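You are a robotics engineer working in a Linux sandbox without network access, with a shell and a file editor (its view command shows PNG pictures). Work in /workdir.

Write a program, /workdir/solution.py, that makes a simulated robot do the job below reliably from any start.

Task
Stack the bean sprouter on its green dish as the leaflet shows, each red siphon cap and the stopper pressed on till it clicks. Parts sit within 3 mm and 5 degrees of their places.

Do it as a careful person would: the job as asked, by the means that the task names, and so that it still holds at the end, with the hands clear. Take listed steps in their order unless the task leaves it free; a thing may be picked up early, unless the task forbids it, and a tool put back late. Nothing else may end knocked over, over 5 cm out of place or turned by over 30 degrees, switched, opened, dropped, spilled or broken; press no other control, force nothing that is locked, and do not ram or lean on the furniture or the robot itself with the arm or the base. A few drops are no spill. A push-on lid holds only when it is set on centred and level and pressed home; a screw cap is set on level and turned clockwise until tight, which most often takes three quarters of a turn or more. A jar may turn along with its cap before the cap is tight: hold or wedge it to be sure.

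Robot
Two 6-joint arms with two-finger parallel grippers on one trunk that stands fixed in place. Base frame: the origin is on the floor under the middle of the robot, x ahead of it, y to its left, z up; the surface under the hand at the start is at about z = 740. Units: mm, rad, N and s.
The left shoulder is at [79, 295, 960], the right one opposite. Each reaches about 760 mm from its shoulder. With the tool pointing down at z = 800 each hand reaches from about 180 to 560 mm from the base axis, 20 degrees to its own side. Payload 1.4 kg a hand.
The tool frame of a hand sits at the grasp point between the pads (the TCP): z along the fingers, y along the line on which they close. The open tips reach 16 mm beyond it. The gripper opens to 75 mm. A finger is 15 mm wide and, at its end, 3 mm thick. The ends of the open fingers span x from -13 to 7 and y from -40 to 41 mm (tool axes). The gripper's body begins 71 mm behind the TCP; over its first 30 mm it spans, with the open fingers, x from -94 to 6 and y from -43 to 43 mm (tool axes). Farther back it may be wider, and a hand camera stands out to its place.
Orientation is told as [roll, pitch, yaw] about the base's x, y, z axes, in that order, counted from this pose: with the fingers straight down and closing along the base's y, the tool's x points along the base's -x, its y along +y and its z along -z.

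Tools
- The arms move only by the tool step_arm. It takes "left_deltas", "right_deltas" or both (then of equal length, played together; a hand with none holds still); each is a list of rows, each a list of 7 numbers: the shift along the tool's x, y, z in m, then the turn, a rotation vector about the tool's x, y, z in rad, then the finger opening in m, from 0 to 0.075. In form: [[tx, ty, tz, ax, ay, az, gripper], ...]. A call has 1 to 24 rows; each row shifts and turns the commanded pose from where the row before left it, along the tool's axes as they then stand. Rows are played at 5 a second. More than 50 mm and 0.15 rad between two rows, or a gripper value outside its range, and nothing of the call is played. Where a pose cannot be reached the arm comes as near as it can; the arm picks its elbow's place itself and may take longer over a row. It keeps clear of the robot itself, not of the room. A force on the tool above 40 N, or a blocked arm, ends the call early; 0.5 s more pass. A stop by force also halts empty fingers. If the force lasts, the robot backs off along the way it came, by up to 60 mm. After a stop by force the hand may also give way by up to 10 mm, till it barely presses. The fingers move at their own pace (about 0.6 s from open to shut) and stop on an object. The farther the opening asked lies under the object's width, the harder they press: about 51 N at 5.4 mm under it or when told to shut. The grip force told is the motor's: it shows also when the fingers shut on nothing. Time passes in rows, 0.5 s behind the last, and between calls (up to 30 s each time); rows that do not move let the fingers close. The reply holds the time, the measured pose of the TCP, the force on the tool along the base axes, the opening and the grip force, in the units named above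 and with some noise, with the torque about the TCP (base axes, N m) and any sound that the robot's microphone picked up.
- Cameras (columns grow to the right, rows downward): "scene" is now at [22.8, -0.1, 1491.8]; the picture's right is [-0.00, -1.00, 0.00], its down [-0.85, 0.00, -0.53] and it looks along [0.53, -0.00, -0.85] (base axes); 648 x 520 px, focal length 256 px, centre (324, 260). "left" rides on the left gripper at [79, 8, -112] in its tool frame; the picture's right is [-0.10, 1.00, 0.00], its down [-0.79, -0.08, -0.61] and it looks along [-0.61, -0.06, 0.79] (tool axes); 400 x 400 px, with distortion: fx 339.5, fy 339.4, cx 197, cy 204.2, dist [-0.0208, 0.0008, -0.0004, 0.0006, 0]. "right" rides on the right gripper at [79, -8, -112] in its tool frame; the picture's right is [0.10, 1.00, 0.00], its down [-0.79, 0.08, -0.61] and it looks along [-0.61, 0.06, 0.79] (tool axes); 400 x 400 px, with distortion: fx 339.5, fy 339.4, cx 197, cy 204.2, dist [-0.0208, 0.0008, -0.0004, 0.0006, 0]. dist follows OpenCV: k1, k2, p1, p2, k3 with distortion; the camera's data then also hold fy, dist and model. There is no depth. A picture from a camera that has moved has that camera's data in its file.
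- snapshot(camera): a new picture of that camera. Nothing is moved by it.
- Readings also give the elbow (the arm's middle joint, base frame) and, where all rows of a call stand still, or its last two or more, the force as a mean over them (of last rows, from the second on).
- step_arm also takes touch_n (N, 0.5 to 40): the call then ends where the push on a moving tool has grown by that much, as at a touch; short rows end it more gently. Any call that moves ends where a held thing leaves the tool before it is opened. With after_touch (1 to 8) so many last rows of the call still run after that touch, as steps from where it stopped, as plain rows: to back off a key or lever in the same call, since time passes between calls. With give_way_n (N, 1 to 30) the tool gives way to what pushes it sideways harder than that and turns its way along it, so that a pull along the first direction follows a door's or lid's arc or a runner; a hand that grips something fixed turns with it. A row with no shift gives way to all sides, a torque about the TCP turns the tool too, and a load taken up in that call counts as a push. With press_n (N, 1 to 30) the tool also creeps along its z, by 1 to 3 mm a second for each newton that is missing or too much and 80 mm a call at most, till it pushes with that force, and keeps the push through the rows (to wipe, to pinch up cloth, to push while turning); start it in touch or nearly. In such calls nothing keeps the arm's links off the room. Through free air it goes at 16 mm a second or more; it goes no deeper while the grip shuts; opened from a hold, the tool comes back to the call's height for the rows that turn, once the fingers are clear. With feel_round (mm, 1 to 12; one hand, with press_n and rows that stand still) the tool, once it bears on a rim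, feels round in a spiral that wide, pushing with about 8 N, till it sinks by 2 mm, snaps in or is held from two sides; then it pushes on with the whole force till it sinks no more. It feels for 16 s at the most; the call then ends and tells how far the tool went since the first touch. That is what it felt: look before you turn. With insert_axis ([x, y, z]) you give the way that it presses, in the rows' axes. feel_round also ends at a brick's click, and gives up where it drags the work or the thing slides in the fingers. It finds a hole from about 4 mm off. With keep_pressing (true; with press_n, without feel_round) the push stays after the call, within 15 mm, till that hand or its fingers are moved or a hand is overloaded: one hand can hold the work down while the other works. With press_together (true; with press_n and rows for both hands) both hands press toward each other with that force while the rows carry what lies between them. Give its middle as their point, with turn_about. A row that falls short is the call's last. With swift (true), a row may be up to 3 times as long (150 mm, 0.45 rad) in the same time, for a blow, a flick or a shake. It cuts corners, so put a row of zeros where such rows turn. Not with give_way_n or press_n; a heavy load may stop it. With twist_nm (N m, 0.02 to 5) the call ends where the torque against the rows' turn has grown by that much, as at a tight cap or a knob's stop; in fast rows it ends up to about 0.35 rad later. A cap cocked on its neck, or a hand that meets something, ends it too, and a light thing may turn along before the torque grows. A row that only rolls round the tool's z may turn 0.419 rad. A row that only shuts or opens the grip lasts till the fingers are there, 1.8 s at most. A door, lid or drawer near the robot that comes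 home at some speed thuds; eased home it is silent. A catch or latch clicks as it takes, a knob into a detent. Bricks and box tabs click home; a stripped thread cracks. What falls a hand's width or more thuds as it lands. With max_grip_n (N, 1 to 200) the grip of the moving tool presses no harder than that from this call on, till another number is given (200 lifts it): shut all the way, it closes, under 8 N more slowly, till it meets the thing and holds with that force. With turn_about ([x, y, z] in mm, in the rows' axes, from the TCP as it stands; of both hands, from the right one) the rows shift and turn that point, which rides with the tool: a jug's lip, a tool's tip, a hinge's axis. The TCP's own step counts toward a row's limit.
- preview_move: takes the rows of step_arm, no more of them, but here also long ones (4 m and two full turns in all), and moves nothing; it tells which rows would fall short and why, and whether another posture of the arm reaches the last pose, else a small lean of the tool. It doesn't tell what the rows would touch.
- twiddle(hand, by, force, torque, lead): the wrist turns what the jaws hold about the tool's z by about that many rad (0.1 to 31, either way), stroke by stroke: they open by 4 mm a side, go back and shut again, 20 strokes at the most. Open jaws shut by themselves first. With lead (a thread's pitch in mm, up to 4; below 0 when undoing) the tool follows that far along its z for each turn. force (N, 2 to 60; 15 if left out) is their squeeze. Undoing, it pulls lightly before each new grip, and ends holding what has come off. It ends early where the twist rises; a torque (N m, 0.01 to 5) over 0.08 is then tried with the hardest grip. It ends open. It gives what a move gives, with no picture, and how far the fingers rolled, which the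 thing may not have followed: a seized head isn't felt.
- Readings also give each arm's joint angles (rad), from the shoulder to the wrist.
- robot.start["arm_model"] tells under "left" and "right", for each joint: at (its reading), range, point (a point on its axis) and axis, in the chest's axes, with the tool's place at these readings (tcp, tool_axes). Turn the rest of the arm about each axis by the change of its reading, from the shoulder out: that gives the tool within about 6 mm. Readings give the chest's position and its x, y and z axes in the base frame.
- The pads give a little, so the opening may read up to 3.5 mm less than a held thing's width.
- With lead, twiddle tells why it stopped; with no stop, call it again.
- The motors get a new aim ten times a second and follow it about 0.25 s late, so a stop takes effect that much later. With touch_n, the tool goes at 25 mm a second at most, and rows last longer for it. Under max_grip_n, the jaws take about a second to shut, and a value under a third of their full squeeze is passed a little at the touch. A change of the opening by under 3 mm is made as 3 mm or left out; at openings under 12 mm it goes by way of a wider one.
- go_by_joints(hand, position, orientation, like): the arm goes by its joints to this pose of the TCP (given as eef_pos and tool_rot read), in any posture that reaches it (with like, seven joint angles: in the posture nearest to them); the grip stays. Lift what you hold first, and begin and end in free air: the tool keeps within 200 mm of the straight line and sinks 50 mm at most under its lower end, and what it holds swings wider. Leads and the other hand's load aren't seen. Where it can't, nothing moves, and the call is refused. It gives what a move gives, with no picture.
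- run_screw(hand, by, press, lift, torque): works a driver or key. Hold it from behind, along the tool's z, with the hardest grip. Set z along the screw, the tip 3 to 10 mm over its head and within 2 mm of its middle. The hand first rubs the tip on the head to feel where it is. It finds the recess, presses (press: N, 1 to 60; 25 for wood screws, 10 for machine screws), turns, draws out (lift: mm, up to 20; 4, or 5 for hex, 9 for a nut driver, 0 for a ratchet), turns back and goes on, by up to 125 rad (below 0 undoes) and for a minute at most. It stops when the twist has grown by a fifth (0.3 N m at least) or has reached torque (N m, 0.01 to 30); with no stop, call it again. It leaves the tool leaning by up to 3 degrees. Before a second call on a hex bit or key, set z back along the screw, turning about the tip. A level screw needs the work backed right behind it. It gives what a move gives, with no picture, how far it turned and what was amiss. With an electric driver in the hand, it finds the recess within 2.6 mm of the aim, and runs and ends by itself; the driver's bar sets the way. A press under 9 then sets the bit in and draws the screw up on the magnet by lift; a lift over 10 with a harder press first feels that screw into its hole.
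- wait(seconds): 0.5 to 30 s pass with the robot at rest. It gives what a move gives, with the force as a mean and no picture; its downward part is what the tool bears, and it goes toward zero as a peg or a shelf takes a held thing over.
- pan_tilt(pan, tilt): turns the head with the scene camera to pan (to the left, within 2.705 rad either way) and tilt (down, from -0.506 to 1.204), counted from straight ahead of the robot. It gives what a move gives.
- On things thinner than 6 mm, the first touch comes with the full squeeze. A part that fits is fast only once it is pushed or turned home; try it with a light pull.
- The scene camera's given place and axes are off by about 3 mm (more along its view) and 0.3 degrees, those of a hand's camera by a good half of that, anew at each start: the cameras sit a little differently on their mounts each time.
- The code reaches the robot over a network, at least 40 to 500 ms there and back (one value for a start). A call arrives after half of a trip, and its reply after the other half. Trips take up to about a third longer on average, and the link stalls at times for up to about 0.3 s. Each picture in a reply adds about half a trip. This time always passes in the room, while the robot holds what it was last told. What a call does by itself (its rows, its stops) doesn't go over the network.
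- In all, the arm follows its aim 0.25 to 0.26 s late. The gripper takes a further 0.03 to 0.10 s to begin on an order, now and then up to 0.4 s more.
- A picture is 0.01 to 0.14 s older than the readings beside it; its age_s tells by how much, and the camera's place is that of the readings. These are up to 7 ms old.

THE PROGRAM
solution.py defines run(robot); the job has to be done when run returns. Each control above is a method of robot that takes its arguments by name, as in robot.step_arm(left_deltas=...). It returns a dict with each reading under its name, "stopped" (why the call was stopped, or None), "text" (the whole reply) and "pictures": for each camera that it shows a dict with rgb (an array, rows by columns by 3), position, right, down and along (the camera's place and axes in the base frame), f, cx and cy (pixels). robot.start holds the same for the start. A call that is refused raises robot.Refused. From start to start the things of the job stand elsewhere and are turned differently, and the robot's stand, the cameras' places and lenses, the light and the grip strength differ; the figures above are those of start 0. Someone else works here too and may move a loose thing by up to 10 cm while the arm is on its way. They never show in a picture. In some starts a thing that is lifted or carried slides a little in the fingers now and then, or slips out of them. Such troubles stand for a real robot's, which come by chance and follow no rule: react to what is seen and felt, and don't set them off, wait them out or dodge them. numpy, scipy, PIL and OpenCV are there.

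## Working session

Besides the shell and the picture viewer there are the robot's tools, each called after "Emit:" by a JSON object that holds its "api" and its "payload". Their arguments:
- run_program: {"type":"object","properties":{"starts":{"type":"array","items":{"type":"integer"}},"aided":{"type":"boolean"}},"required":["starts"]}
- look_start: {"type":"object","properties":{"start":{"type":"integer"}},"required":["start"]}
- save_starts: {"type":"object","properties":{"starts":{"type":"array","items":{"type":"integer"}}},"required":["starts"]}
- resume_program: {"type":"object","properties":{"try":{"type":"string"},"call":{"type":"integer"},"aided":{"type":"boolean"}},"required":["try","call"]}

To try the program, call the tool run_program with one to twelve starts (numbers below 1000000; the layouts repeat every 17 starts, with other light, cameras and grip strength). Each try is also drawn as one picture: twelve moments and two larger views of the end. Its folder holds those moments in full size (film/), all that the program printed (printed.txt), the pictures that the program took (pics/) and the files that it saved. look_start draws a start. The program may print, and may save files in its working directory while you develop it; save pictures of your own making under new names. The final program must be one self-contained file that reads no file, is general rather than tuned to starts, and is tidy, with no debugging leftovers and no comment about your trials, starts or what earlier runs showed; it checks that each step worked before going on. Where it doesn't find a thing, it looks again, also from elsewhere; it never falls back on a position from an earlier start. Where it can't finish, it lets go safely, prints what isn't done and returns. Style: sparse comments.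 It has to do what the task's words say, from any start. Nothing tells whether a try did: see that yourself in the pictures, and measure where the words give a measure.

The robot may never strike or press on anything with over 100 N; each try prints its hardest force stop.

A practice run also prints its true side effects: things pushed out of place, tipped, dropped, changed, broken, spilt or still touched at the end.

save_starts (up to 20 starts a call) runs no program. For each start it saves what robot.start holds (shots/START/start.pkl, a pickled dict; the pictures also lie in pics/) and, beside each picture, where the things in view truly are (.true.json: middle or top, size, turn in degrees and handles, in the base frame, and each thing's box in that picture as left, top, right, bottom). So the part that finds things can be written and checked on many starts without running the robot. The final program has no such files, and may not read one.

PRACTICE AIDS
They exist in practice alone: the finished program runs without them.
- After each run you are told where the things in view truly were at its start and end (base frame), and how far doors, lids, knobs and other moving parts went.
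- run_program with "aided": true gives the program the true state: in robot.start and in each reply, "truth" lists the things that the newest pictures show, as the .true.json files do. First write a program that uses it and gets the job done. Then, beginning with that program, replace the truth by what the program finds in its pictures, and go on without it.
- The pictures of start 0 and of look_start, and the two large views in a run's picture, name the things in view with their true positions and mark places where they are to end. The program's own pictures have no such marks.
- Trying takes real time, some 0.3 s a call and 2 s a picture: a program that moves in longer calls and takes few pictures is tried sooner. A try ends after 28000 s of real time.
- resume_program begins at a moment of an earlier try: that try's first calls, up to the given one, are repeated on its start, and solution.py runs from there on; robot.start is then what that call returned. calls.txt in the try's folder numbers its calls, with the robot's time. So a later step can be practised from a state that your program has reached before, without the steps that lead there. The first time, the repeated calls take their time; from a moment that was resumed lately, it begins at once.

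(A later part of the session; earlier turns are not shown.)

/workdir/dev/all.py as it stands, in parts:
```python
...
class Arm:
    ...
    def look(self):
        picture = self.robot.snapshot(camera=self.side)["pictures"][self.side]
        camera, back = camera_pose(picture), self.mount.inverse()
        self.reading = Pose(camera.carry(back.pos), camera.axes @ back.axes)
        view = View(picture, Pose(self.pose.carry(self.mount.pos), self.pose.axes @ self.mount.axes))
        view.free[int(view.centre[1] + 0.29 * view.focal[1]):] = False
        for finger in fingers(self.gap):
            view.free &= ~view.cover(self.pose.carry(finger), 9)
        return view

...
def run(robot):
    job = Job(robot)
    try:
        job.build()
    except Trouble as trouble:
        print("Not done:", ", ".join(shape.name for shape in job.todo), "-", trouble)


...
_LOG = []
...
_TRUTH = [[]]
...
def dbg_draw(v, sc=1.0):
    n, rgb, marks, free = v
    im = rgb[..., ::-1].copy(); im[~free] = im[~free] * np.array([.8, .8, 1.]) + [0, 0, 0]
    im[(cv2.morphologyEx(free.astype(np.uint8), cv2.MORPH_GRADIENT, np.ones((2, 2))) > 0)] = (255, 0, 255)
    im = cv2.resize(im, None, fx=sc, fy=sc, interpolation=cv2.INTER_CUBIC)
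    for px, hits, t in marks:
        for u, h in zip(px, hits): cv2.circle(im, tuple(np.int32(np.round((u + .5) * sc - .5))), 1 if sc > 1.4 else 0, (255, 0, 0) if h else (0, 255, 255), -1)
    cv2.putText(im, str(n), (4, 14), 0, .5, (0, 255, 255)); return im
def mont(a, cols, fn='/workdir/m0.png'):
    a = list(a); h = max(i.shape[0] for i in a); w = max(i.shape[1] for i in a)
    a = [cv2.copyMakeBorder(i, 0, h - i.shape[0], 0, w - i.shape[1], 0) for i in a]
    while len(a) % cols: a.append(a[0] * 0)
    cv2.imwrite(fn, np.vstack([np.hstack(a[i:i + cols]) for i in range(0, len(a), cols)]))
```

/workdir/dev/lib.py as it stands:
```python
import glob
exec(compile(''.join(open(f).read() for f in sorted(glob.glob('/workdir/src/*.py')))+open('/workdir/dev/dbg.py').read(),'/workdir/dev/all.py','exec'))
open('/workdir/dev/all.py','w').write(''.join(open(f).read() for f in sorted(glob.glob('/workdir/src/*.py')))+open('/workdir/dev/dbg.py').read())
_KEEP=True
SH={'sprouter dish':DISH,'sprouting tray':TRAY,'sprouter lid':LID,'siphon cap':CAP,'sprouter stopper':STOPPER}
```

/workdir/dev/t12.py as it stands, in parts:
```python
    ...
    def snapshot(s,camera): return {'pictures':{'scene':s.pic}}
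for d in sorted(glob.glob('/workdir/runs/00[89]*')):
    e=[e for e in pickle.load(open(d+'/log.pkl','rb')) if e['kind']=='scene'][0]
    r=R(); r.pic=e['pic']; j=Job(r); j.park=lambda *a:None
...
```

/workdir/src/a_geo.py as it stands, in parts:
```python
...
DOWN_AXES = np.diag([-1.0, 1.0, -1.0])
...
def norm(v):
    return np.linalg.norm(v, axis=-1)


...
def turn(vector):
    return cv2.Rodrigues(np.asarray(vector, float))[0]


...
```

```bash
cd /workdir; cut -c1-260 $(ls -d runs/* | tail -1)/notes.txt | head -70
```

```text
[4] survey dish [501.6  41.7 740. ] tilt[0. 0.] m0.98 | lid [ 353.3 -172.5  740. ] tilt[0. 0.] m0.94 tray [311.  305.4 740. ] tilt[0. 0.] m1.00 tray [ 559.9 -173.4  740. ] tilt[0. 0.] m0.96 tray [516.9 358.2 740. ] tilt[0. 0.] m0.91 siphon cap [624. 154. 740.]
[4] site 1.75 [436.   8. 740.]
[4] PICK dish [501.6  41.7 740. ] tilt[0. 0.] m0.98 left [ 0. 15.] 0.52
[7]   seen dish [498.9  36.1 741.4] tilt[0.7 0.8] m0.96 dish [503.0, 38.0] z740.0 t0
[9]   seen dish [499.7  36.7 741.7] tilt[0.5 0.9] m0.94 dish [503.0, 38.0] z740.0 t0
[12]   at grasp [ 0.6  0.3 -0.2] lag [2.2 1.3 3.8]
[13]   gap 4.00 dish [  3.4 -64.3  29.1] tilt[-15.3   0.3] m0.94
[14]   held dish [  3.5 -62.6  28.5] tilt[-15.1   0.4] m0.80
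[15] PUT dish [436.   8. 740.] tilt[0. 0.] m0.00
[17]   down at [-6.3  9.4  2.1] lag [-6.3  9.4  9.1]
[23] survey dish [430.1  22.6 740. ] tilt[0. 0.] m0.97 | lid [ 353.3 -172.6  740. ] tilt[0. 0.] m0.95 tray [311.  305.4 740. ] tilt[0. 0.] m1.00 tray [ 559.9 -173.4  740. ] tilt[0. 0.] m0.96 tray [517.  358.3 740. ] tilt[0. 0.] m0.91 siphon cap [624. 154. 740.
[23] site 0.03 [430.1  22.6 740. ]
[26] register left dish [428.2  15.5 741.4] tilt[0.7 0.7] m0.91 lean [ 1.  -0.1  0. ] bias [ 0.8  5.9 -1.4]
[31] register right dish [426.9  25.7 742.3] tilt[-0.6 -1.7] m0.90 lean [-0.9  1.5  0. ] bias [ 4.1 -0.3 -1.2]
[33] PICK tray [311.  305.4 740. ] tilt[0. 0.] m1.00 left [ 0. 10.] 0.38
[35]   seen tray [310.5 306.1 737.6] tilt[ 0.3 -0.3] m0.97 tray [311.0, 301.0] z740.0 t0
[37]   seen tray [310.1 307.2 737.8] tilt[ 0.3 -0.3] m0.95 tray [311.0, 301.0] z740.0 t0
[39]   at grasp [-0.6  0.1  0.2] lag [-0.2  0.7  1.5]
[40]   gap 4.00 tray [ -0.4 -64.6  34.7] tilt[-10.   -0.2] m0.95
[41]   held tray [  1.  -63.9  32.4] tilt[-10.3   0.9] m0.91
[45]   watcher sees dish [429.5  23.  739. ] tilt[-0.1 -0. ] m0.96
[47]   held tray [  1.2 -63.9  32.2] tilt[-10.3   1. ] m0.93
[48]      under dish [430.3  22.6 739.9] tilt[-0.  -0.1] m0.87
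[48]      off [ 0.8  3.5 30.1] tray [430.9  26.2 803.3] tilt[0.1 0.2] m0.81 dish [430.1  22.6 740. ] tilt[0. 0.] m0.97 lag [-0.5  3.6 -0.1] held [  1.2 -63.9  32.2] | dish [431.0, 18.0] z740.0 t0 ; tray [430.0, 20.0] z802.0 t1
[50]      under dish [430.3  22.6 739.8] tilt[-0.1 -0.1] m0.86
[50]      off [ 0.9 -0.7 23.2] tray [431.   21.9 796.4] tilt[-0.   0.4] m0.89 dish [430.1  22.6 740. ] tilt[0. 0.] m0.97 lag [-0.   2.7  2.3] held [  1.2 -63.9  32.2] | dish [431.0, 18.0] z740.0 t0 ; tray [430.0, 16.0] z796.0 t1
[52]      under dish [430.2  22.6 739.9] tilt[-0.1 -0.1] m0.84
[52]      off [-0.6  0.7 16.9] tray [429.4  23.3 790.1] tilt[ 0.4 -0.3] m0.90 dish [430.1  22.6 740. ] tilt[0. 0.] m0.97 lag [-0.6  3.5 -0.5] held [  1.2 -63.9  32.2] | dish [431.0, 18.0] z740.0 t0 ; tray [429.0, 17.0] z788.0 t1
[54]      under dish [430.3  22.5 740. ] tilt[-0.1 -0.1] m0.83
[54]      off [-0.3  0.6 16. ] tray [429.7  23.2 789.2] tilt[ 0.4 -0.3] m0.89 dish [430.1  22.6 740. ] tilt[0. 0.] m0.97 lag [-0.9  3.8 -0.4] held [  1.2 -63.9  32.2] | dish [431.0, 18.0] z740.0 t0 ; tray [429.0, 17.0] z787.0 t1
[56]      under dish [430.4  22.4 740.5] tilt[0.2 0.1] m0.85
[56]      off [1.8 0.2 0.5] tray [431.8  22.8 773.7] tilt[-0.  -0.2] m0.96 dish [430.1  22.6 740. ] tilt[0. 0.] m0.97 lag [0.6 3.  7.1] held [  1.2 -63.9  32.2] | dish [431.0, 18.0] z740.0 t0 ; tray [431.0, 17.0] z773.0 t1
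[60]   after [ 1.6  0.1 -0.3] tray [431.7  22.7 772.9] tilt[0.5 0.6] m0.93 dish [431.0, 18.0] z740.0 t0 ; tray [431.0, 17.0] z773.0 t0
[64] register left tray [431.4  20.1 772.7] tilt[0.3 0.2] m0.96 lean [ 1.3 -0.2  0. ] bias [-1.   8.1 -1. ]
[67] survey dish [430.1  22.6 740. ] tilt[0. 0.] m0.97 tray [430.1  22.6 773.2] tilt[0. 0.] m0.00 | lid [ 353.4 -172.6  740. ] tilt[0. 0.] m0.95 tray [ 559.9 -173.5  740. ] tilt[0. 0.] m0.96 tray [517.  358.4 740. ] tilt[0. 0.] m0.91 siphon cap [624. 154. 740.
[67] PICK siphon cap [288. 126. 740.] tilt[0. 0.] m0.80 left [ 0. 15.] 0.29
[70]   seen siphon cap [284.9 128.4 741. ] tilt[ 0.2 -0.1] m0.92 cap [289.0, 122.0] z740.0 t0
[72]   seen siphon cap [285.7 130.  741.4] tilt[ 0.5 -0.2] m0.93 cap [289.0, 122.0] z740.0 t0
[75]   at grasp [0.5 0.2 0.9] lag [1.5 0.2 3.6]
[76]   gap 19.80 siphon cap [ 1.1 -0.4 24.3] tilt[-15.1   0. ] m0.93
[77]   held siphon cap [ 1.1  0.7 25.3] tilt[-16.  -0.] m0.86
[80]      off [-1.3 -2.3 45.6] siphon cap [430.1  23.1 826.8] tilt[ 0.1 -0.1] m0.87 tray [431.6  25.2 773.2] tilt[-0.2  0.2] m0.94 lag [0.2 0.3 5.4] held [ 1.4  0.7 25. ] | dish [431.0, 18.0] z740.0 t0 ; tray [431.0, 17.0] z773.0 t0 ; cap [432.0, 13.0] z825.0 
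[82]      off [-0.2 -1.5 30.1] siphon cap [431.3  24.3 811.5] tilt[-0.1  0. ] m0.86 tray [431.5  25.6 773.4] tilt[-0.2  0.2] m0.95 lag [ 0.1 -0.9  5.7] held [ 1.4  0.7 25. ] | dish [431.0, 18.0] z740.0 t0 ; tray [431.0, 17.0] z773.0 t0 ; cap [433.0, 14.0] z809
[84]      off [-0.1  0.6 24.2] siphon cap [431.2  25.9 805.7] tilt[-0.1  0.3] m0.85 tray [431.4  25.1 773.5] tilt[-0.2  0.3] m0.93 lag [-0.2 -0.1  2. ] held [ 1.3  0.7 25.1] | dish [431.0, 18.0] z740.0 t0 ; tray [431.0, 17.0] z773.0 t0 ; cap [432.0, 16.0] z803
[86]      off [-0.9  1.3  1.2] siphon cap [431.3  26.7 782.5] tilt[-0.4  0.1] m0.93 tray [432.2  25.4 773.3] tilt[-0.   0.1] m0.95 lag [-0.3  0.8 10.2] held [ 1.2  0.9 25.4] | dish [431.0, 18.0] z740.0 t0 ; tray [432.0, 17.0] z773.0 t0 ; cap [432.0, 18.0] z781
[87]      press 8 [-0.5  0.4  6.3] [-0.7  0.7 -1.1] [ 0.1  0.3 -0.1] False
[88]      press 11 [ 5.2 -4.1 10.9] [-0.6  1.1 -1.6] [ 0.   0.2 -0.1] False
[89]      press 14 [-4.1  2.2 12.9] [-1.5  1.1 -2.5] [ 0.3  0.3 -0.1] False
[90]    !! ['heard: snap'] t=179.5
[90]      press 17 [-0.6  0.1 14.8] [-1.8  1.5 -3.4] [ 0.1  0.3 -0.2] True
[91]      press 20 [-0.5  1.7 18.1] [-2.2  2.  -4. ] [ 0.3  0.5 -0.2] True
[96]   after siphon cap [430.2  27.  782.6] tilt[ 0.1 -0.1] m0.79 dish [431.0, 18.0] z740.0 t0 ; tray [432.0, 18.0] z773.0 t0 ; cap [432.0, 18.0] z780.0 t0
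[99] survey dish [430.1  22.6 740. ] tilt[0. 0.] m0.97 tray [430.1  22.6 773.2] tilt[0. 0.] m0.00 | lid [ 353.4 -172.6  740. ] tilt[0. 0.] m0.95 tray [ 559.9 -173.5  740. ] tilt[0. 0.] m0.96 tray [517.  358.3 740. ] tilt[0. 0.] m0.91 siphon cap [624. 154. 740.
[99] PICK tray [517.  358.3 740. ] tilt[0. 0.] m0.91 left [ 0. 15.] 0.46
[101]   seen tray [514.2 362.2 737.9] tilt[ 0.2 -0.9] m0.95 tray [515.0, 353.0] z740.0 t0
[103]   seen tray [513.3 363.4 738.6] tilt[ 0.2 -0.8] m0.95 tray [515.0, 353.0] z740.0 t0
[105]   at grasp [-0.8  0.5  0.6] lag [-0.   1.   4.2]
[106]   gap 4.00 tray [  4.1 -65.   34. ] tilt[-15.   -0.2] m0.95
[107]   held tray [  3.5 -63.7  32.2] tilt[-15.1   0.6] m0.94
[111]   watcher sees tray [432.1  23.5 771.6] tilt[0.2 0.5] m0.84
[113]   held tray [  3.4 -64.1  31.7] tilt[-15.1   1.1] m0.88
[114]      under tray [430.   22.5 773.1] tilt[ 0. -0.] m0.04
[114]      off [22.8 16.2 32. ] tray [452.9  38.8 842.4] tilt[-2.7 -1.9] m0.91 tray [430.1  22.6 773.2] tilt[0. 0.] m0.00 lag [16.8 16.7  4.3] held [  3.4 -64.1  31.7] | tray [454.0, 33.0] z837.0 t3
[116]      under tray [430.1  22.6 773.2] tilt[ 0. -0.] m0.10
[116]      off [ 7.1  0.  21.7] tray [437.2  22.7 832.1] tilt[-1.3  0. ] m0.90 tray [430.1  22.6 773.2] tilt[0. 0.] m0.00 lag [22.2 17.2  6.5] held [  3.4 -64.1  31.7] | tray [439.0, 18.0] z829.0 t1
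[118]      under tray [430.3  22.8 773.3] tilt[0. 0.] m0.10
[118]      off [ 6.2  0.4 21. ] tray [436.3  23.  831.4] tilt[-1.2 -0. ] m0.85 tray [430.1  22.6 773.2] tilt[0. 0.] m0.00 lag [24.7 17.9  8. ] held [  3.4 -64.1  31.7] | tray [438.0, 18.0] z829.0 t1
[120]      under tray [430.2  22.8 773.3] tilt[0. 0.] m0.09
[120]      off [-1.8 -1.  14.2] tray [428.3  21.6 824.6] tilt[-0.2 -0. ] m0.91 tray [430.1  22.6 773.2] tilt[0. 0.] m0.00 lag [21.5 17.2  4.7] held [  3.4 -64.1  31.7] | tray [430.0, 17.0] z824.0 t0
[122]      under tray [429.8  23.2 773.3] tilt[-0.  0.] m0.09
```

```bash
cd /workdir/dev; cat > replay.py <<'EOF'
"""replay.py RUN first last [scale cols]: redraws the fits of the pictures taken in calls first..last"""
from lib import *
import lib,pickle,sys
def replay(run_dir,last=10**9):
    start,LOG=pickle.load(open(run_dir+'/log.pkl','rb'))
    class End(BaseException): pass
    class Fake:
        class Refused(Exception): pass
        def __getattr__(s,name):
            def call(**kw):
                i=len(lib._LOG)
                if i>=min(len(LOG),last): raise End()
                if LOG[i][0]!=name: print('diverged at',i); raise End()
                lib._LOG.append(LOG[i]); r=LOG[i][2]
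                if name=='snapshot' and r.get('truth'): lib._TRUTH[0]=r['truth']
                return r
            return call
    f=Fake(); f.start=start
    try: lib.run(f)
    except End: pass
    return LOG
if __name__=='__main__':
    d=glob.glob('/workdir/runs/'+sys.argv[1]+'*')[0]; a,b=int(sys.argv[2]),int(sys.argv[3]); sc=float(sys.argv[4]) if len(sys.argv)>4 else 1
    replay(d,b)
    mont([dbg_draw(v,sc) for v in lib._VIEWS if a<=v[0]<=b],int(sys.argv[5]) if len(sys.argv)>5 else 4)
EOF
python3 replay.py 010 101 120; tail -n +70 ../runs/010*/notes.txt | cut -c1-200 | tail -8; sed -n 108,116p ../runs/010*/calls.txt | cut -c1-250
```

```text
[128]      off [-2.2 -0.1 10.9] tray [427.9  22.5 821.3] tilt[ 0.5 -0.2] m0.93 tray [430.1  22.6 773.2] tilt[0. 0.] m0.00 lag [15.7 15.9  3.5] held [  3.4 -64.1  31.7] | tray [430.0, 18.0] z820.0 t1
[130]      under tray [430.3  23.2 773.5] tilt[0. 0.] m0.11
[130]      off [-2.1 -0.3 10.9] tray [428.   22.4 821.3] tilt[ 0.8 -0.3] m0.89 tray [430.1  22.6 773.2] tilt[0. 0.] m0.00 lag [14.6 15.6  3.3] held [  3.4 -64.1  31.7] | tray [430.0, 18.0] z819.0 t1
[132]      under tray [430.4  23.3 773.6] tilt[0. 0.] m0.12
[132]      off [-2.  -0.4 10.7] tray [428.   22.3 821.1] tilt[ 1.  -0.3] m0.91 tray [430.1  22.6 773.2] tilt[0. 0.] m0.00 lag [13.6 14.9  3.3] held [  3.4 -64.1  31.7] | tray [430.0, 18.0] z819.0 t1
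[134]      under tray [430.4  23.2 773.5] tilt[0. 0.] m0.15
[134]      off [-1.9 -0.7 10.6] tray [428.2  21.9 821. ] tilt[ 1.2 -0.2] m0.91 tray [430.1  22.6 773.2] tilt[0. 0.] m0.00 lag [12.7 14.6  2.9] held [  3.4 -64.1  31.7] | tray [431.0, 17.0] z818.0 t1
[142] TROUBLE nothing was felt under the hand
108 212.0 s step_arm
109 217.5 s step_arm
110 219.1 s step_arm
111 219.2 s snapshot
112 224.9 s step_arm
113 225.0 s snapshot
114 225.3 s snapshot
115 227.6 s step_arm
116 227.7 s snapshot
```

View /workdir/m0.png

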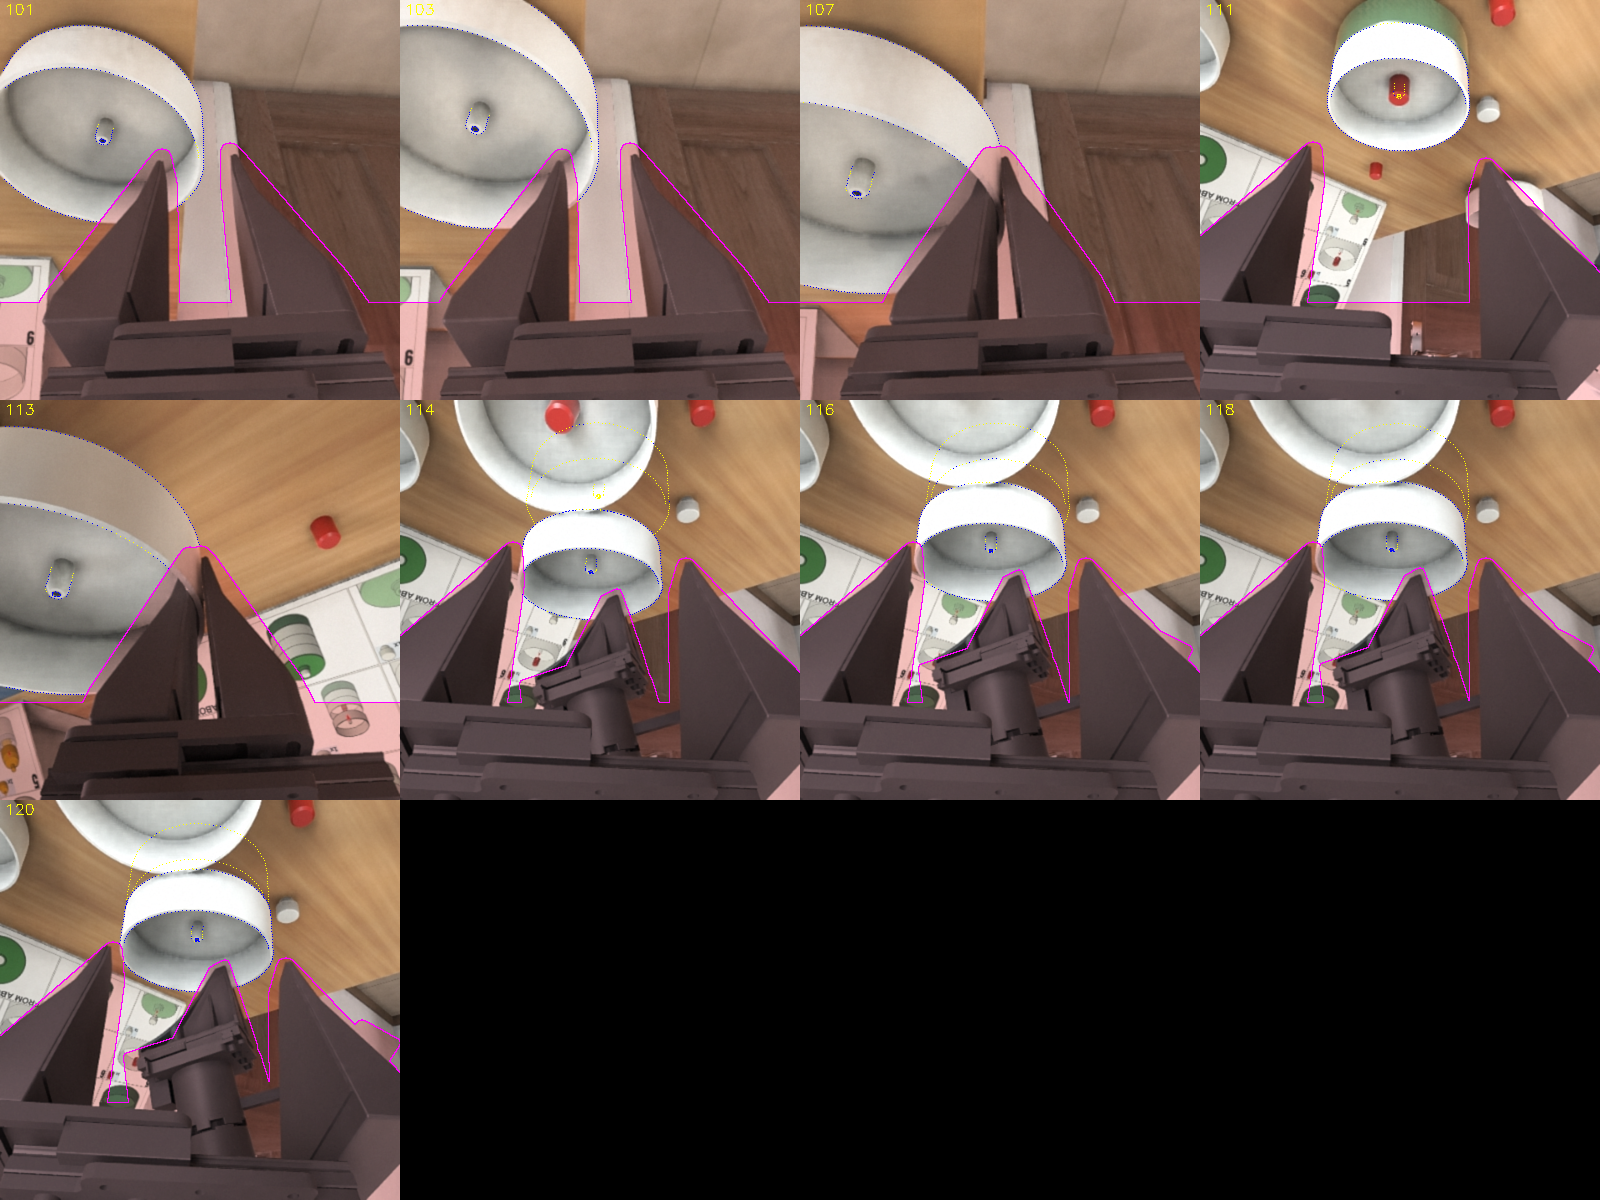

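View /workdir/runs/010_start23/film.png

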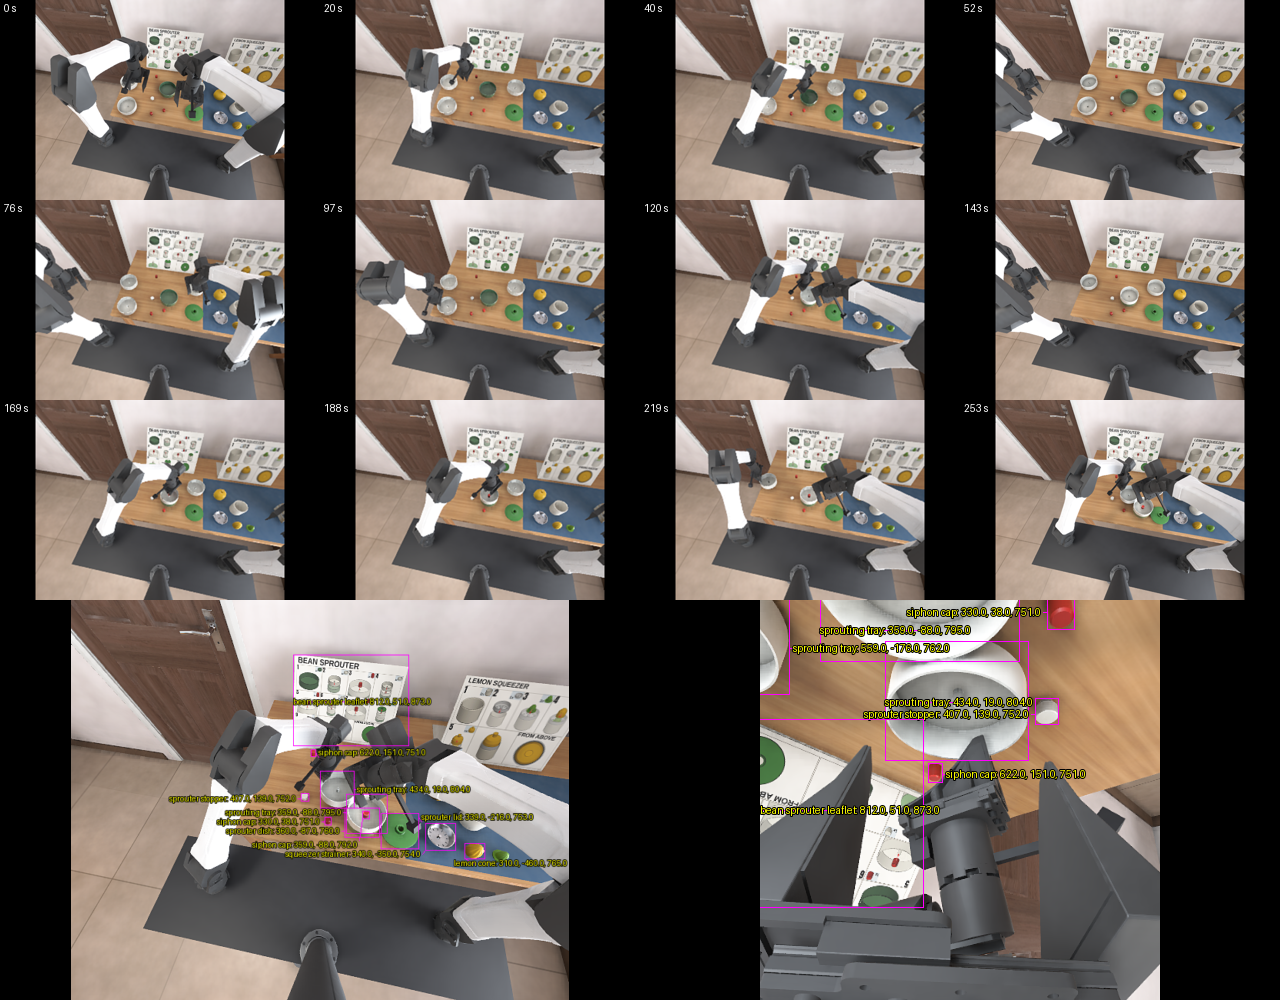

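```bash
cd /workdir/dev; python3 - <<'EOF'
from lib import *
import pickle
start,L=pickle.load(open('../runs/010_start23/log.pkl','rb'))
for i in (110,113,115,117,119,133):
    print(i+1,[(t['name'][-4:],t['centre'],t['foot_top_z'],t['tilt']) for t in L[i][2]['truth'] if t['name'][-4:] in('tray','dish',' lid')])
print(L[111][2]['text'])
r=L[107][2]; p=np.array(r['left_eef_pos']); R=Rotation.from_euler('xyz',r['left_tool_rot']).as_matrix()@DOWN_AXES
for row in L[111][1]['left_deltas']:
    p=p+R@np.array(row[:3])*1000; R=R@turn(row[3:6]); c=p+R@[3.5,-63.7,32.2]; print(c, '%.0f'%(norm(c[:2]-[431,18])-132))
EOF
```

```text
111 [('dish', [431.0, 18.0, 760.0], [740.0, 780.0], 0), ('tray', [432.0, 18.0, 795.0], [773.0, 817.0], 0), ('tray', [512.0, 354.0, 778.0], [754.0, 802.0], 2), ('tray', [559.0, -176.0, 762.0], [740.0, 784.0], 0), (' lid', [354.0, -175.0, 753.0], [740.0, 766.0], 0)]
114 [('dish', [386.0, -59.0, 760.0], [740.0, 780.0], 0), ('tray', [382.0, -67.0, 812.0], [767.0, 856.0], 16), ('tray', [454.0, 33.0, 864.0], [837.0, 890.0], 3), ('tray', [559.0, -176.0, 762.0], [740.0, 784.0], 0), (' lid', [350.0, -185.0, 753.0], [740.0, 766.0], 0)]
116 [('dish', [369.0, -79.0, 760.0], [740.0, 780.0], 0), ('tray', [366.0, -84.0, 808.0], [768.0, 848.0], 12), ('tray', [439.0, 18.0, 854.0], [829.0, 878.0], 1), ('tray', [559.0, -176.0, 762.0], [740.0, 784.0], 0), (' lid', [343.0, -206.0, 753.0], [740.0, 766.0], 0)]
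118 [('dish', [369.0, -79.0, 760.0], [740.0, 780.0], 0), ('tray', [365.0, -84.0, 808.0], [768.0, 848.0], 12), ('tray', [438.0, 18.0, 853.0], [829.0, 877.0], 1), ('tray', [559.0, -176.0, 762.0], [740.0, 784.0], 0), (' lid', [342.0, -206.0, 753.0], [740.0, 766.0], 0)]
120 [('dish', [361.0, -85.0, 760.0], [740.0, 780.0], 0), ('tray', [359.0, -88.0, 805.0], [769.0, 841.0], 9), ('tray', [430.0, 17.0, 846.0], [824.0, 868.0], 0), ('tray', [559.0, -176.0, 762.0], [740.0, 784.0], 0), (' lid', [340.0, -213.0, 753.0], [740.0, 766.0], 0)]
134 [('dish', [361.0, -85.0, 760.0], [740.0, 780.0], 0), ('tray', [359.0, -88.0, 803.0], [771.0, 834.0], 7), ('tray', [431.0, 17.0, 842.0], [818.0, 867.0], 1), ('tray', [559.0, -176.0, 762.0], [740.0, 784.0], 0), (' lid', [340.0, -214.0, 753.0], [740.0, 766.0], 0)]
clock: 224.9
left_eef_pos: [474.1, 89.3, 879.1]
left_tool_rot: [0.047, -0.29, -0.485]
left_contact_force: [4.0, 2.8, 1.3]
left_mean force: [2.51, 3.17, 1.31]
left_ft_torque: [-0.02, 0.02, 0.08]
left_finger_gap: 4.0
left_grasp_force: 60.1
left_joint angles: [0.487, 0.696, 0.0, 1.276, 0.88, 1.618, 0.002]
left_elbow: [227.2, 211.0, 1163.0]
right_eef_pos: [332.7, -66.1, 964.7]
right_tool_rot: [0.023, -0.517, 0.7]
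right_contact_force: [0.1, 0.2, 1.2]
right_mean force: [0.09, -0.45, 0.89]
right_ft_torque: [0.03, 0.05, 0.0]
right_finger_gap: 74.9
right_grasp_force: 0.2
right_joint angles: [0.698, 0.031, 0.0, 1.894, 0.7, 1.546, -0.002]
right_elbow: [81.9, -281.8, 1223.9]
left joints allow a turn about the tool's z of: [2.094, -2.094]
chest position: [0.1, 0.2, 959.9]
chest axes: [[1.0, 0.0, 0.0], [0.0, 1.0, -0.0001], [0.0, 0.0001, 1.0]]
head pan, tilt: [0.182, 1.079]
[510.1 354.6 761.6] 214
[512.7 336.  762.5] 196
[514.6 317.2 766.8] 179
[515.6 298.4 771.1] 161
[515.9 279.5 775.4] 143
[515.5 260.7 779.7] 125
[514.2 241.8 784. ] 107
[512.2 223.1 788.4] 89
[509.3 204.4 792.7] 70
[505.8 185.9 797.1] 52
[501.4 167.5 801.5] 33
[496.3 149.3 805.9] 15
[490.5 131.3 810.2] -4
[483.9 113.6 814.6] -23
[480.3 104.9 827.4] -32
[476.8  96.3 840.2] -41
[468.7  79.1 840.5] -60
[459.9  62.3 840.8] -79
[450.4  45.8 841.4] -98
[440.3  29.8 842.7] -117
[429.5  14.1 843. ] -128
[429.4  14.1 841.2] -128
[429.4  14.1 841.2] -128
[429.4  14.1 841.2] -128
```

```bash
cd /workdir && cat src/c_arm.py
```

```text
# Arms

JOINTS = [0, 1, 3, 4, 5, 6]
JOINT_STIFFNESS = np.array([80, 80, 80, 10, 10, 10]) * 1e3
FINGER = np.array([[-60, 0, -80], [-65.7, 2.2, -55.8], [-7.9, 0, 14.9], [6.6, 0.5, 16.9], [5.6, 3.2, 12],
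                   [5.9, 7.3, -12.2], [6.7, 24.4, -55.2], [7, 27, -68]])
PALM = np.array(list(itertools.product((-94, -60, -27, 6), (-48, 0, 48), (-71, -110, -160, -220))), float)
CAMERA = np.array([(x, y, z) for x, z in ((96, -99), (112, -120), (60, -125), (30, -130)) for y in (-32, 0, 32)], float)


class Trouble(Exception):
    """A step did not work; it may be tried again."""


def fingers(gap):
    """Points along the outline of each finger, in tool axes."""
    points = np.vstack([np.linspace(a, b, int(norm(b - a) / 9) + 2) for a, b in zip(FINGER, FINGER[1:])])
    return [(points + [0, gap / 2, 0]) * [1, side, 1] for side in (-1, 1)]


def hand_points(gap):
    return np.vstack([*fingers(gap), PALM, CAMERA])


def column(thing):
    """The upright cylinder (x, y, radius, top) that holds a thing."""
    radius = thing.shape.radius + 0.25 * thing.shape.height * np.sin(thing.tilt)
    return [*thing.middle[:2], radius, thing.middle[2] + thing.half_height]


def gaps(points, columns):
    """How far each point is beside and above each column."""
    columns = np.reshape(columns, (-1, 4))
    return norm(points[:, None, :2] - columns[:, :2]) - columns[:, 2], points[:, None, 2] - columns[:, 3]


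def clearance(points, columns):
    return np.maximum(*gaps(points, columns)).min(initial=999)


def lift_over(points, columns, side, top):
    beside, above = gaps(points, columns)
    return (top - above[beside < side]).max(initial=0)


class Chain:
    """Closed-form kinematics of one arm, built from the robot's arm model."""

    def __init__(self, start, side):
        model, chest = start["arm_model"][side], np.array(start["chest position"])
        self.at = np.array(model["at"])[JOINTS]
        self.range = np.array(model["range"])[JOINTS]
        self.point = np.array(model["point"])[JOINTS] + chest
        self.axis = unit(np.array(model["axis"])[JOINTS])
        self.tool = Pose(np.array(model["tcp"]) + chest, turn(turn_of(np.array(model["tool_axes"]).T)))
        self.wrist = self.point[5] + self.axis[5] * (self.axis[5] @ (self.point[4] - self.point[5]))

    def forward(self, q):
        rot, shift = np.eye(3), np.zeros(3)
        for point, axis, angle in zip(self.point, self.axis, q - self.at):
            step = turn(axis * angle)
            shift, rot = shift + rot @ (point - step @ point), rot @ step
        return Pose(rot @ self.tool.pos + shift, rot @ self.tool.axes)

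    def inverse(self, pose):
        """Joint angles for a pose, and the reach that the arm has to spare there."""
        a, p = self.axis, self.point
        rot = pose.axes @ self.tool.axes.T
        wrist = pose.pos + rot @ (self.wrist - self.tool.pos)
        base = angle_about(a[0], self.wrist - p[0], wrist - p[0])
        back = turn(-a[0] * base)
        rot, wrist = back @ rot, p[0] + back @ (wrist - p[0])
        roll_axis = rot @ a[5]
        side = np.sign(np.linalg.det([a[1], a[4], a[5]]))
        swing = side * (np.arcsin(np.clip(a[1] @ roll_axis, -1, 1)) - np.arcsin(a[1] @ a[5]))
        swung = turn(a[4] * swing)
        pitch = angle_about(a[1], swung @ a[5], roll_axis)
        pitched = turn(a[1] * pitch)
        roll = angle_about(a[5], a[4], swung.T @ pitched.T @ rot @ a[4])
        span = wrist - pitched @ (self.wrist - p[3]) - p[1]
        upper, fore = p[2] - p[1], p[3] - p[2]
        cosine = (span @ span - upper @ upper - fore @ fore) / (2 * norm(upper) * norm(fore))
        bent = angle_about(a[1], upper, fore)
        elbow = np.sign(bent) * np.arccos(np.clip(cosine, -1, 1)) - bent
        shoulder = angle_about(a[1], upper + turn(a[1] * elbow) @ fore, span)
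        q = self.at + [base, shoulder, elbow, pitch - shoulder - elbow, swing, roll]
        q[5] = (q[5] + np.pi) % (2 * np.pi) - np.pi
        return q, norm(upper) + norm(fore) - norm(span)

    def slack(self, pose):
        """How well a pose is reached, in mm of reach or its like in joint travel; below 0 it is not."""
        q, spare = self.inverse(pose)
        travel = np.minimum(q - self.range[:, 0], self.range[:, 1] - q).min()
        return min(spare - 5, 200 * (travel - 0.03))

    def pushing(self, pose, force):
        """The pose to command so that the soft joints bear straight down on something at this pose."""
        q = self.inverse(pose)[0]
        levers = np.array([self.forward(q + step).pos[2] - self.forward(q).pos[2] for step in 1e-4 * np.eye(6)]) / 1e-4
        return self.forward(q - force * levers / JOINT_STIFFNESS)


class Arm:
    """One arm. Its readings are off by a bias and a lean, which it learns from looking at level things."""

    def __init__(self, robot, side):
        self.robot, self.side, self.sign = robot, side, 1 if side == "left" else -1
        self.chain = Chain(robot.start, side)
        self.shoulder = self.chain.point[0] * FLAT
        self.bias, self.lean = np.zeros(3), np.zeros(3)
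        self.held, self.clicked = None, False
        self.read(robot.start)
        self.command, self.opening = self.reading, 75
        camera, tool = camera_pose(robot.start["pictures"][side]), self.reading.inverse()
        self.mount = Pose(tool.carry(camera.pos), tool.axes @ camera.axes)
        self.rest = Pose(np.array([250, 490 * self.sign, TABLE + 250]), leaning(0.8 * self.sign, 0.17))

    def read(self, reply):
        axes = Rotation.from_euler("xyz", reply[self.side + "_tool_rot"]).as_matrix() @ DOWN_AXES
        self.reading = Pose(np.array(reply[self.side + "_eef_pos"], float), axes)
        self.gap = reply[self.side + "_finger_gap"]
        self.force = np.array(reply[self.side + "_contact_force"])  #DBG

    def heading(self, pos):
        return np.arctan2(*(pos - self.shoulder)[1::-1])

    def outward(self, pos):
        return unit(pos * FLAT - self.shoulder)

    def true(self, reading):
        lean = turn(UP * self.heading(reading.pos)) @ self.lean
        return Pose(reading.pos + self.bias, turn(lean) @ reading.axes)

    def as_read(self, pose):
        lean = turn(UP * self.heading(pose.pos - self.bias)) @ self.lean
        return Pose(pose.pos - self.bias, turn(-lean) @ pose.axes)

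    @property
    def pose(self):
        return self.true(self.reading)

    @property
    def aim(self):
        return self.true(self.command)

    def register(self, seen, known):
        """Learns the errors of the readings from how a level thing at a known place was seen."""
        pos, level = self.pose.pos, turn_between(seen.axis, UP)
        self.lean = self.lean + turn(-UP * self.heading(pos)) @ turn_of(level)
        self.bias = self.bias + known.foot - pos - level @ (seen.foot - pos)
        dbg("register", self.side, seen, "lean", np.degrees(self.lean), "bias", self.bias)  #DBG

    def body_room(self, pose):
        camera = pose.carry(self.mount.pos) - self.bias
        return min(norm(camera * FLAT - self.shoulder) - 135, camera[0] - 165)

    def slack(self, pose):
        return min(self.chain.slack(self.as_read(pose)), self.body_room(pose))

    def reachable(self, pose):
        """The pose, drawn in or out as far as needed to be in reach."""
        for _ in range(80):
            if self.slack(pose) >= 0:
                return pose
            pose = pose.shifted(self.outward(pose.pos) * (3 if self.body_room(pose) < 0 else -3))
        raise Trouble(f"a pose is out of the {self.side} arm's reach")

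    def play(self, commands):
        rows = []
        for command in commands:
            shift, rot = self.command.inverse().carry(command.pos), self.command.axes.T @ command.axes
            rows.append([float(x) for x in (*shift / 1000, *turn_of(rot), self.opening / 1000)])
            self.command = command
        for first in range(0, len(rows), 24):
            reply = self.robot.step_arm(**{self.side + "_deltas": rows[first:first + 24]})
            self.read(reply)
            self.clicked |= any(line.startswith("heard") and "snap" in line for line in reply["text"].splitlines())
            if reply["stopped"] or "out of reach" in reply["text"]:
                self.command = self.reading
                raise Trouble(f"the {self.side} arm stopped: {reply['stopped'] or 'out of reach'}")

    def follow(self, poses, step=30.0, pause=0):
        """Moves through poses in straight lines, by so many mm a row, and pauses for some rows."""
        commands = [self.command]
        for pose in poses:
            start, end = commands[-1], self.as_read(pose)
            shift, swing = end.pos - start.pos, turn_of(end.axes @ start.axes.T)
            count = int(max(norm(shift) / step, norm(swing) / 0.13)) + 1
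            for t in np.arange(1, count + 1) / count:
                commands.append(Pose(start.pos + t * shift, turn(t * swing) @ start.axes))
        self.play(commands[1:] + commands[-1:] * pause)

    def nudge(self, shift, swing=(0, 0, 0), step=5.0):
        self.follow([self.reachable(Pose(self.aim.pos + shift, turn(swing) @ self.aim.axes))], step, pause=1)

    def settle(self, pos):
        """Works off what sag and friction leave between the tool and its goal."""
        for _ in range(4):
            if norm(pos - self.pose.pos) < 1.2:
                break
            self.nudge(np.clip(0.7 * (pos - self.pose.pos), -4, 4))

        self.opening = opening
        self.play([self.command] * 3)

    def body(self, gap):
        points = hand_points(gap)
        return points if self.held is None else np.vstack([points, self.held.outline(self.mount.pos, 15)[0]])

    def travel(self, goal, columns):
        """Goes up, swings about the shoulder just clear of the columns, and comes down on the goal."""
        start, goal = self.aim, self.reachable(goal)
        points = start.inverse().carry(self.pose.carry(self.body(max(self.gap, self.opening))))
        sweep = self.heading(goal.pos) - self.heading(start.pos)
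        shift = turn(-UP * sweep) @ (goal.pos - self.shoulder) + self.shoulder - start.pos
        twist = self.chain.inverse(goal)[0][5] - self.chain.inverse(start)[0][5]
        twist = twist * self.chain.axis[5] @ self.chain.tool.axes
        swing = turn_of(turn(-UP * sweep) @ goal.axes @ turn(-twist) @ start.axes.T)
        path = []
        for t in np.linspace(0, 1, int(norm(goal.carry(points) - start.carry(points)).max() / 22) + 2):
            about = turn(UP * sweep * t)
            path.append(Pose(self.shoulder + about @ (start.pos + t * shift - self.shoulder),
                             about @ turn(t * swing) @ start.axes @ turn(t * twist)))
        columns = [*columns, [0, 0, 9999, TABLE]]
        heights = np.array([pose.pos[2] + lift_over(pose.carry(points), columns, 22, 22) for pose in path])
        heights = np.minimum(np.maximum.accumulate(heights), np.maximum.accumulate(heights[::-1])[::-1])
        path = [self.reachable(pose.shifted(UP * (z - pose.pos[2]))) for pose, z in zip(path, heights)]
        self.follow([*path, goal], 30 if self.held else 45, pause=2)

    def look(self):
        picture = self.robot.snapshot(camera=self.side)["pictures"][self.side]
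        camera, back = camera_pose(picture), self.mount.inverse()
        self.reading = Pose(camera.carry(back.pos), camera.axes @ back.axes)
        view = View(picture, Pose(self.pose.carry(self.mount.pos), self.pose.axes @ self.mount.axes))
        view.free[int(view.centre[1] + 0.29 * view.focal[1]):] = False
        for finger in fingers(self.gap):
            view.free &= ~view.cover(self.pose.carry(finger), 9)
        return view

    def find_held(self, view, within):
        """Measures anew how the held thing sits in the fingers; tells whether it is still seen there."""
        guess, free = self.held.carried(self.pose), view.free
        if guess.shape.small:
            view.free = np.ones_like(free)
        thing = view.locate(guess, within, 0.02 if guess.shape.small else 0.05)
        view.free = free
        if thing:
            self.held = thing.carried(self.pose.inverse())
        return thing is not None
```

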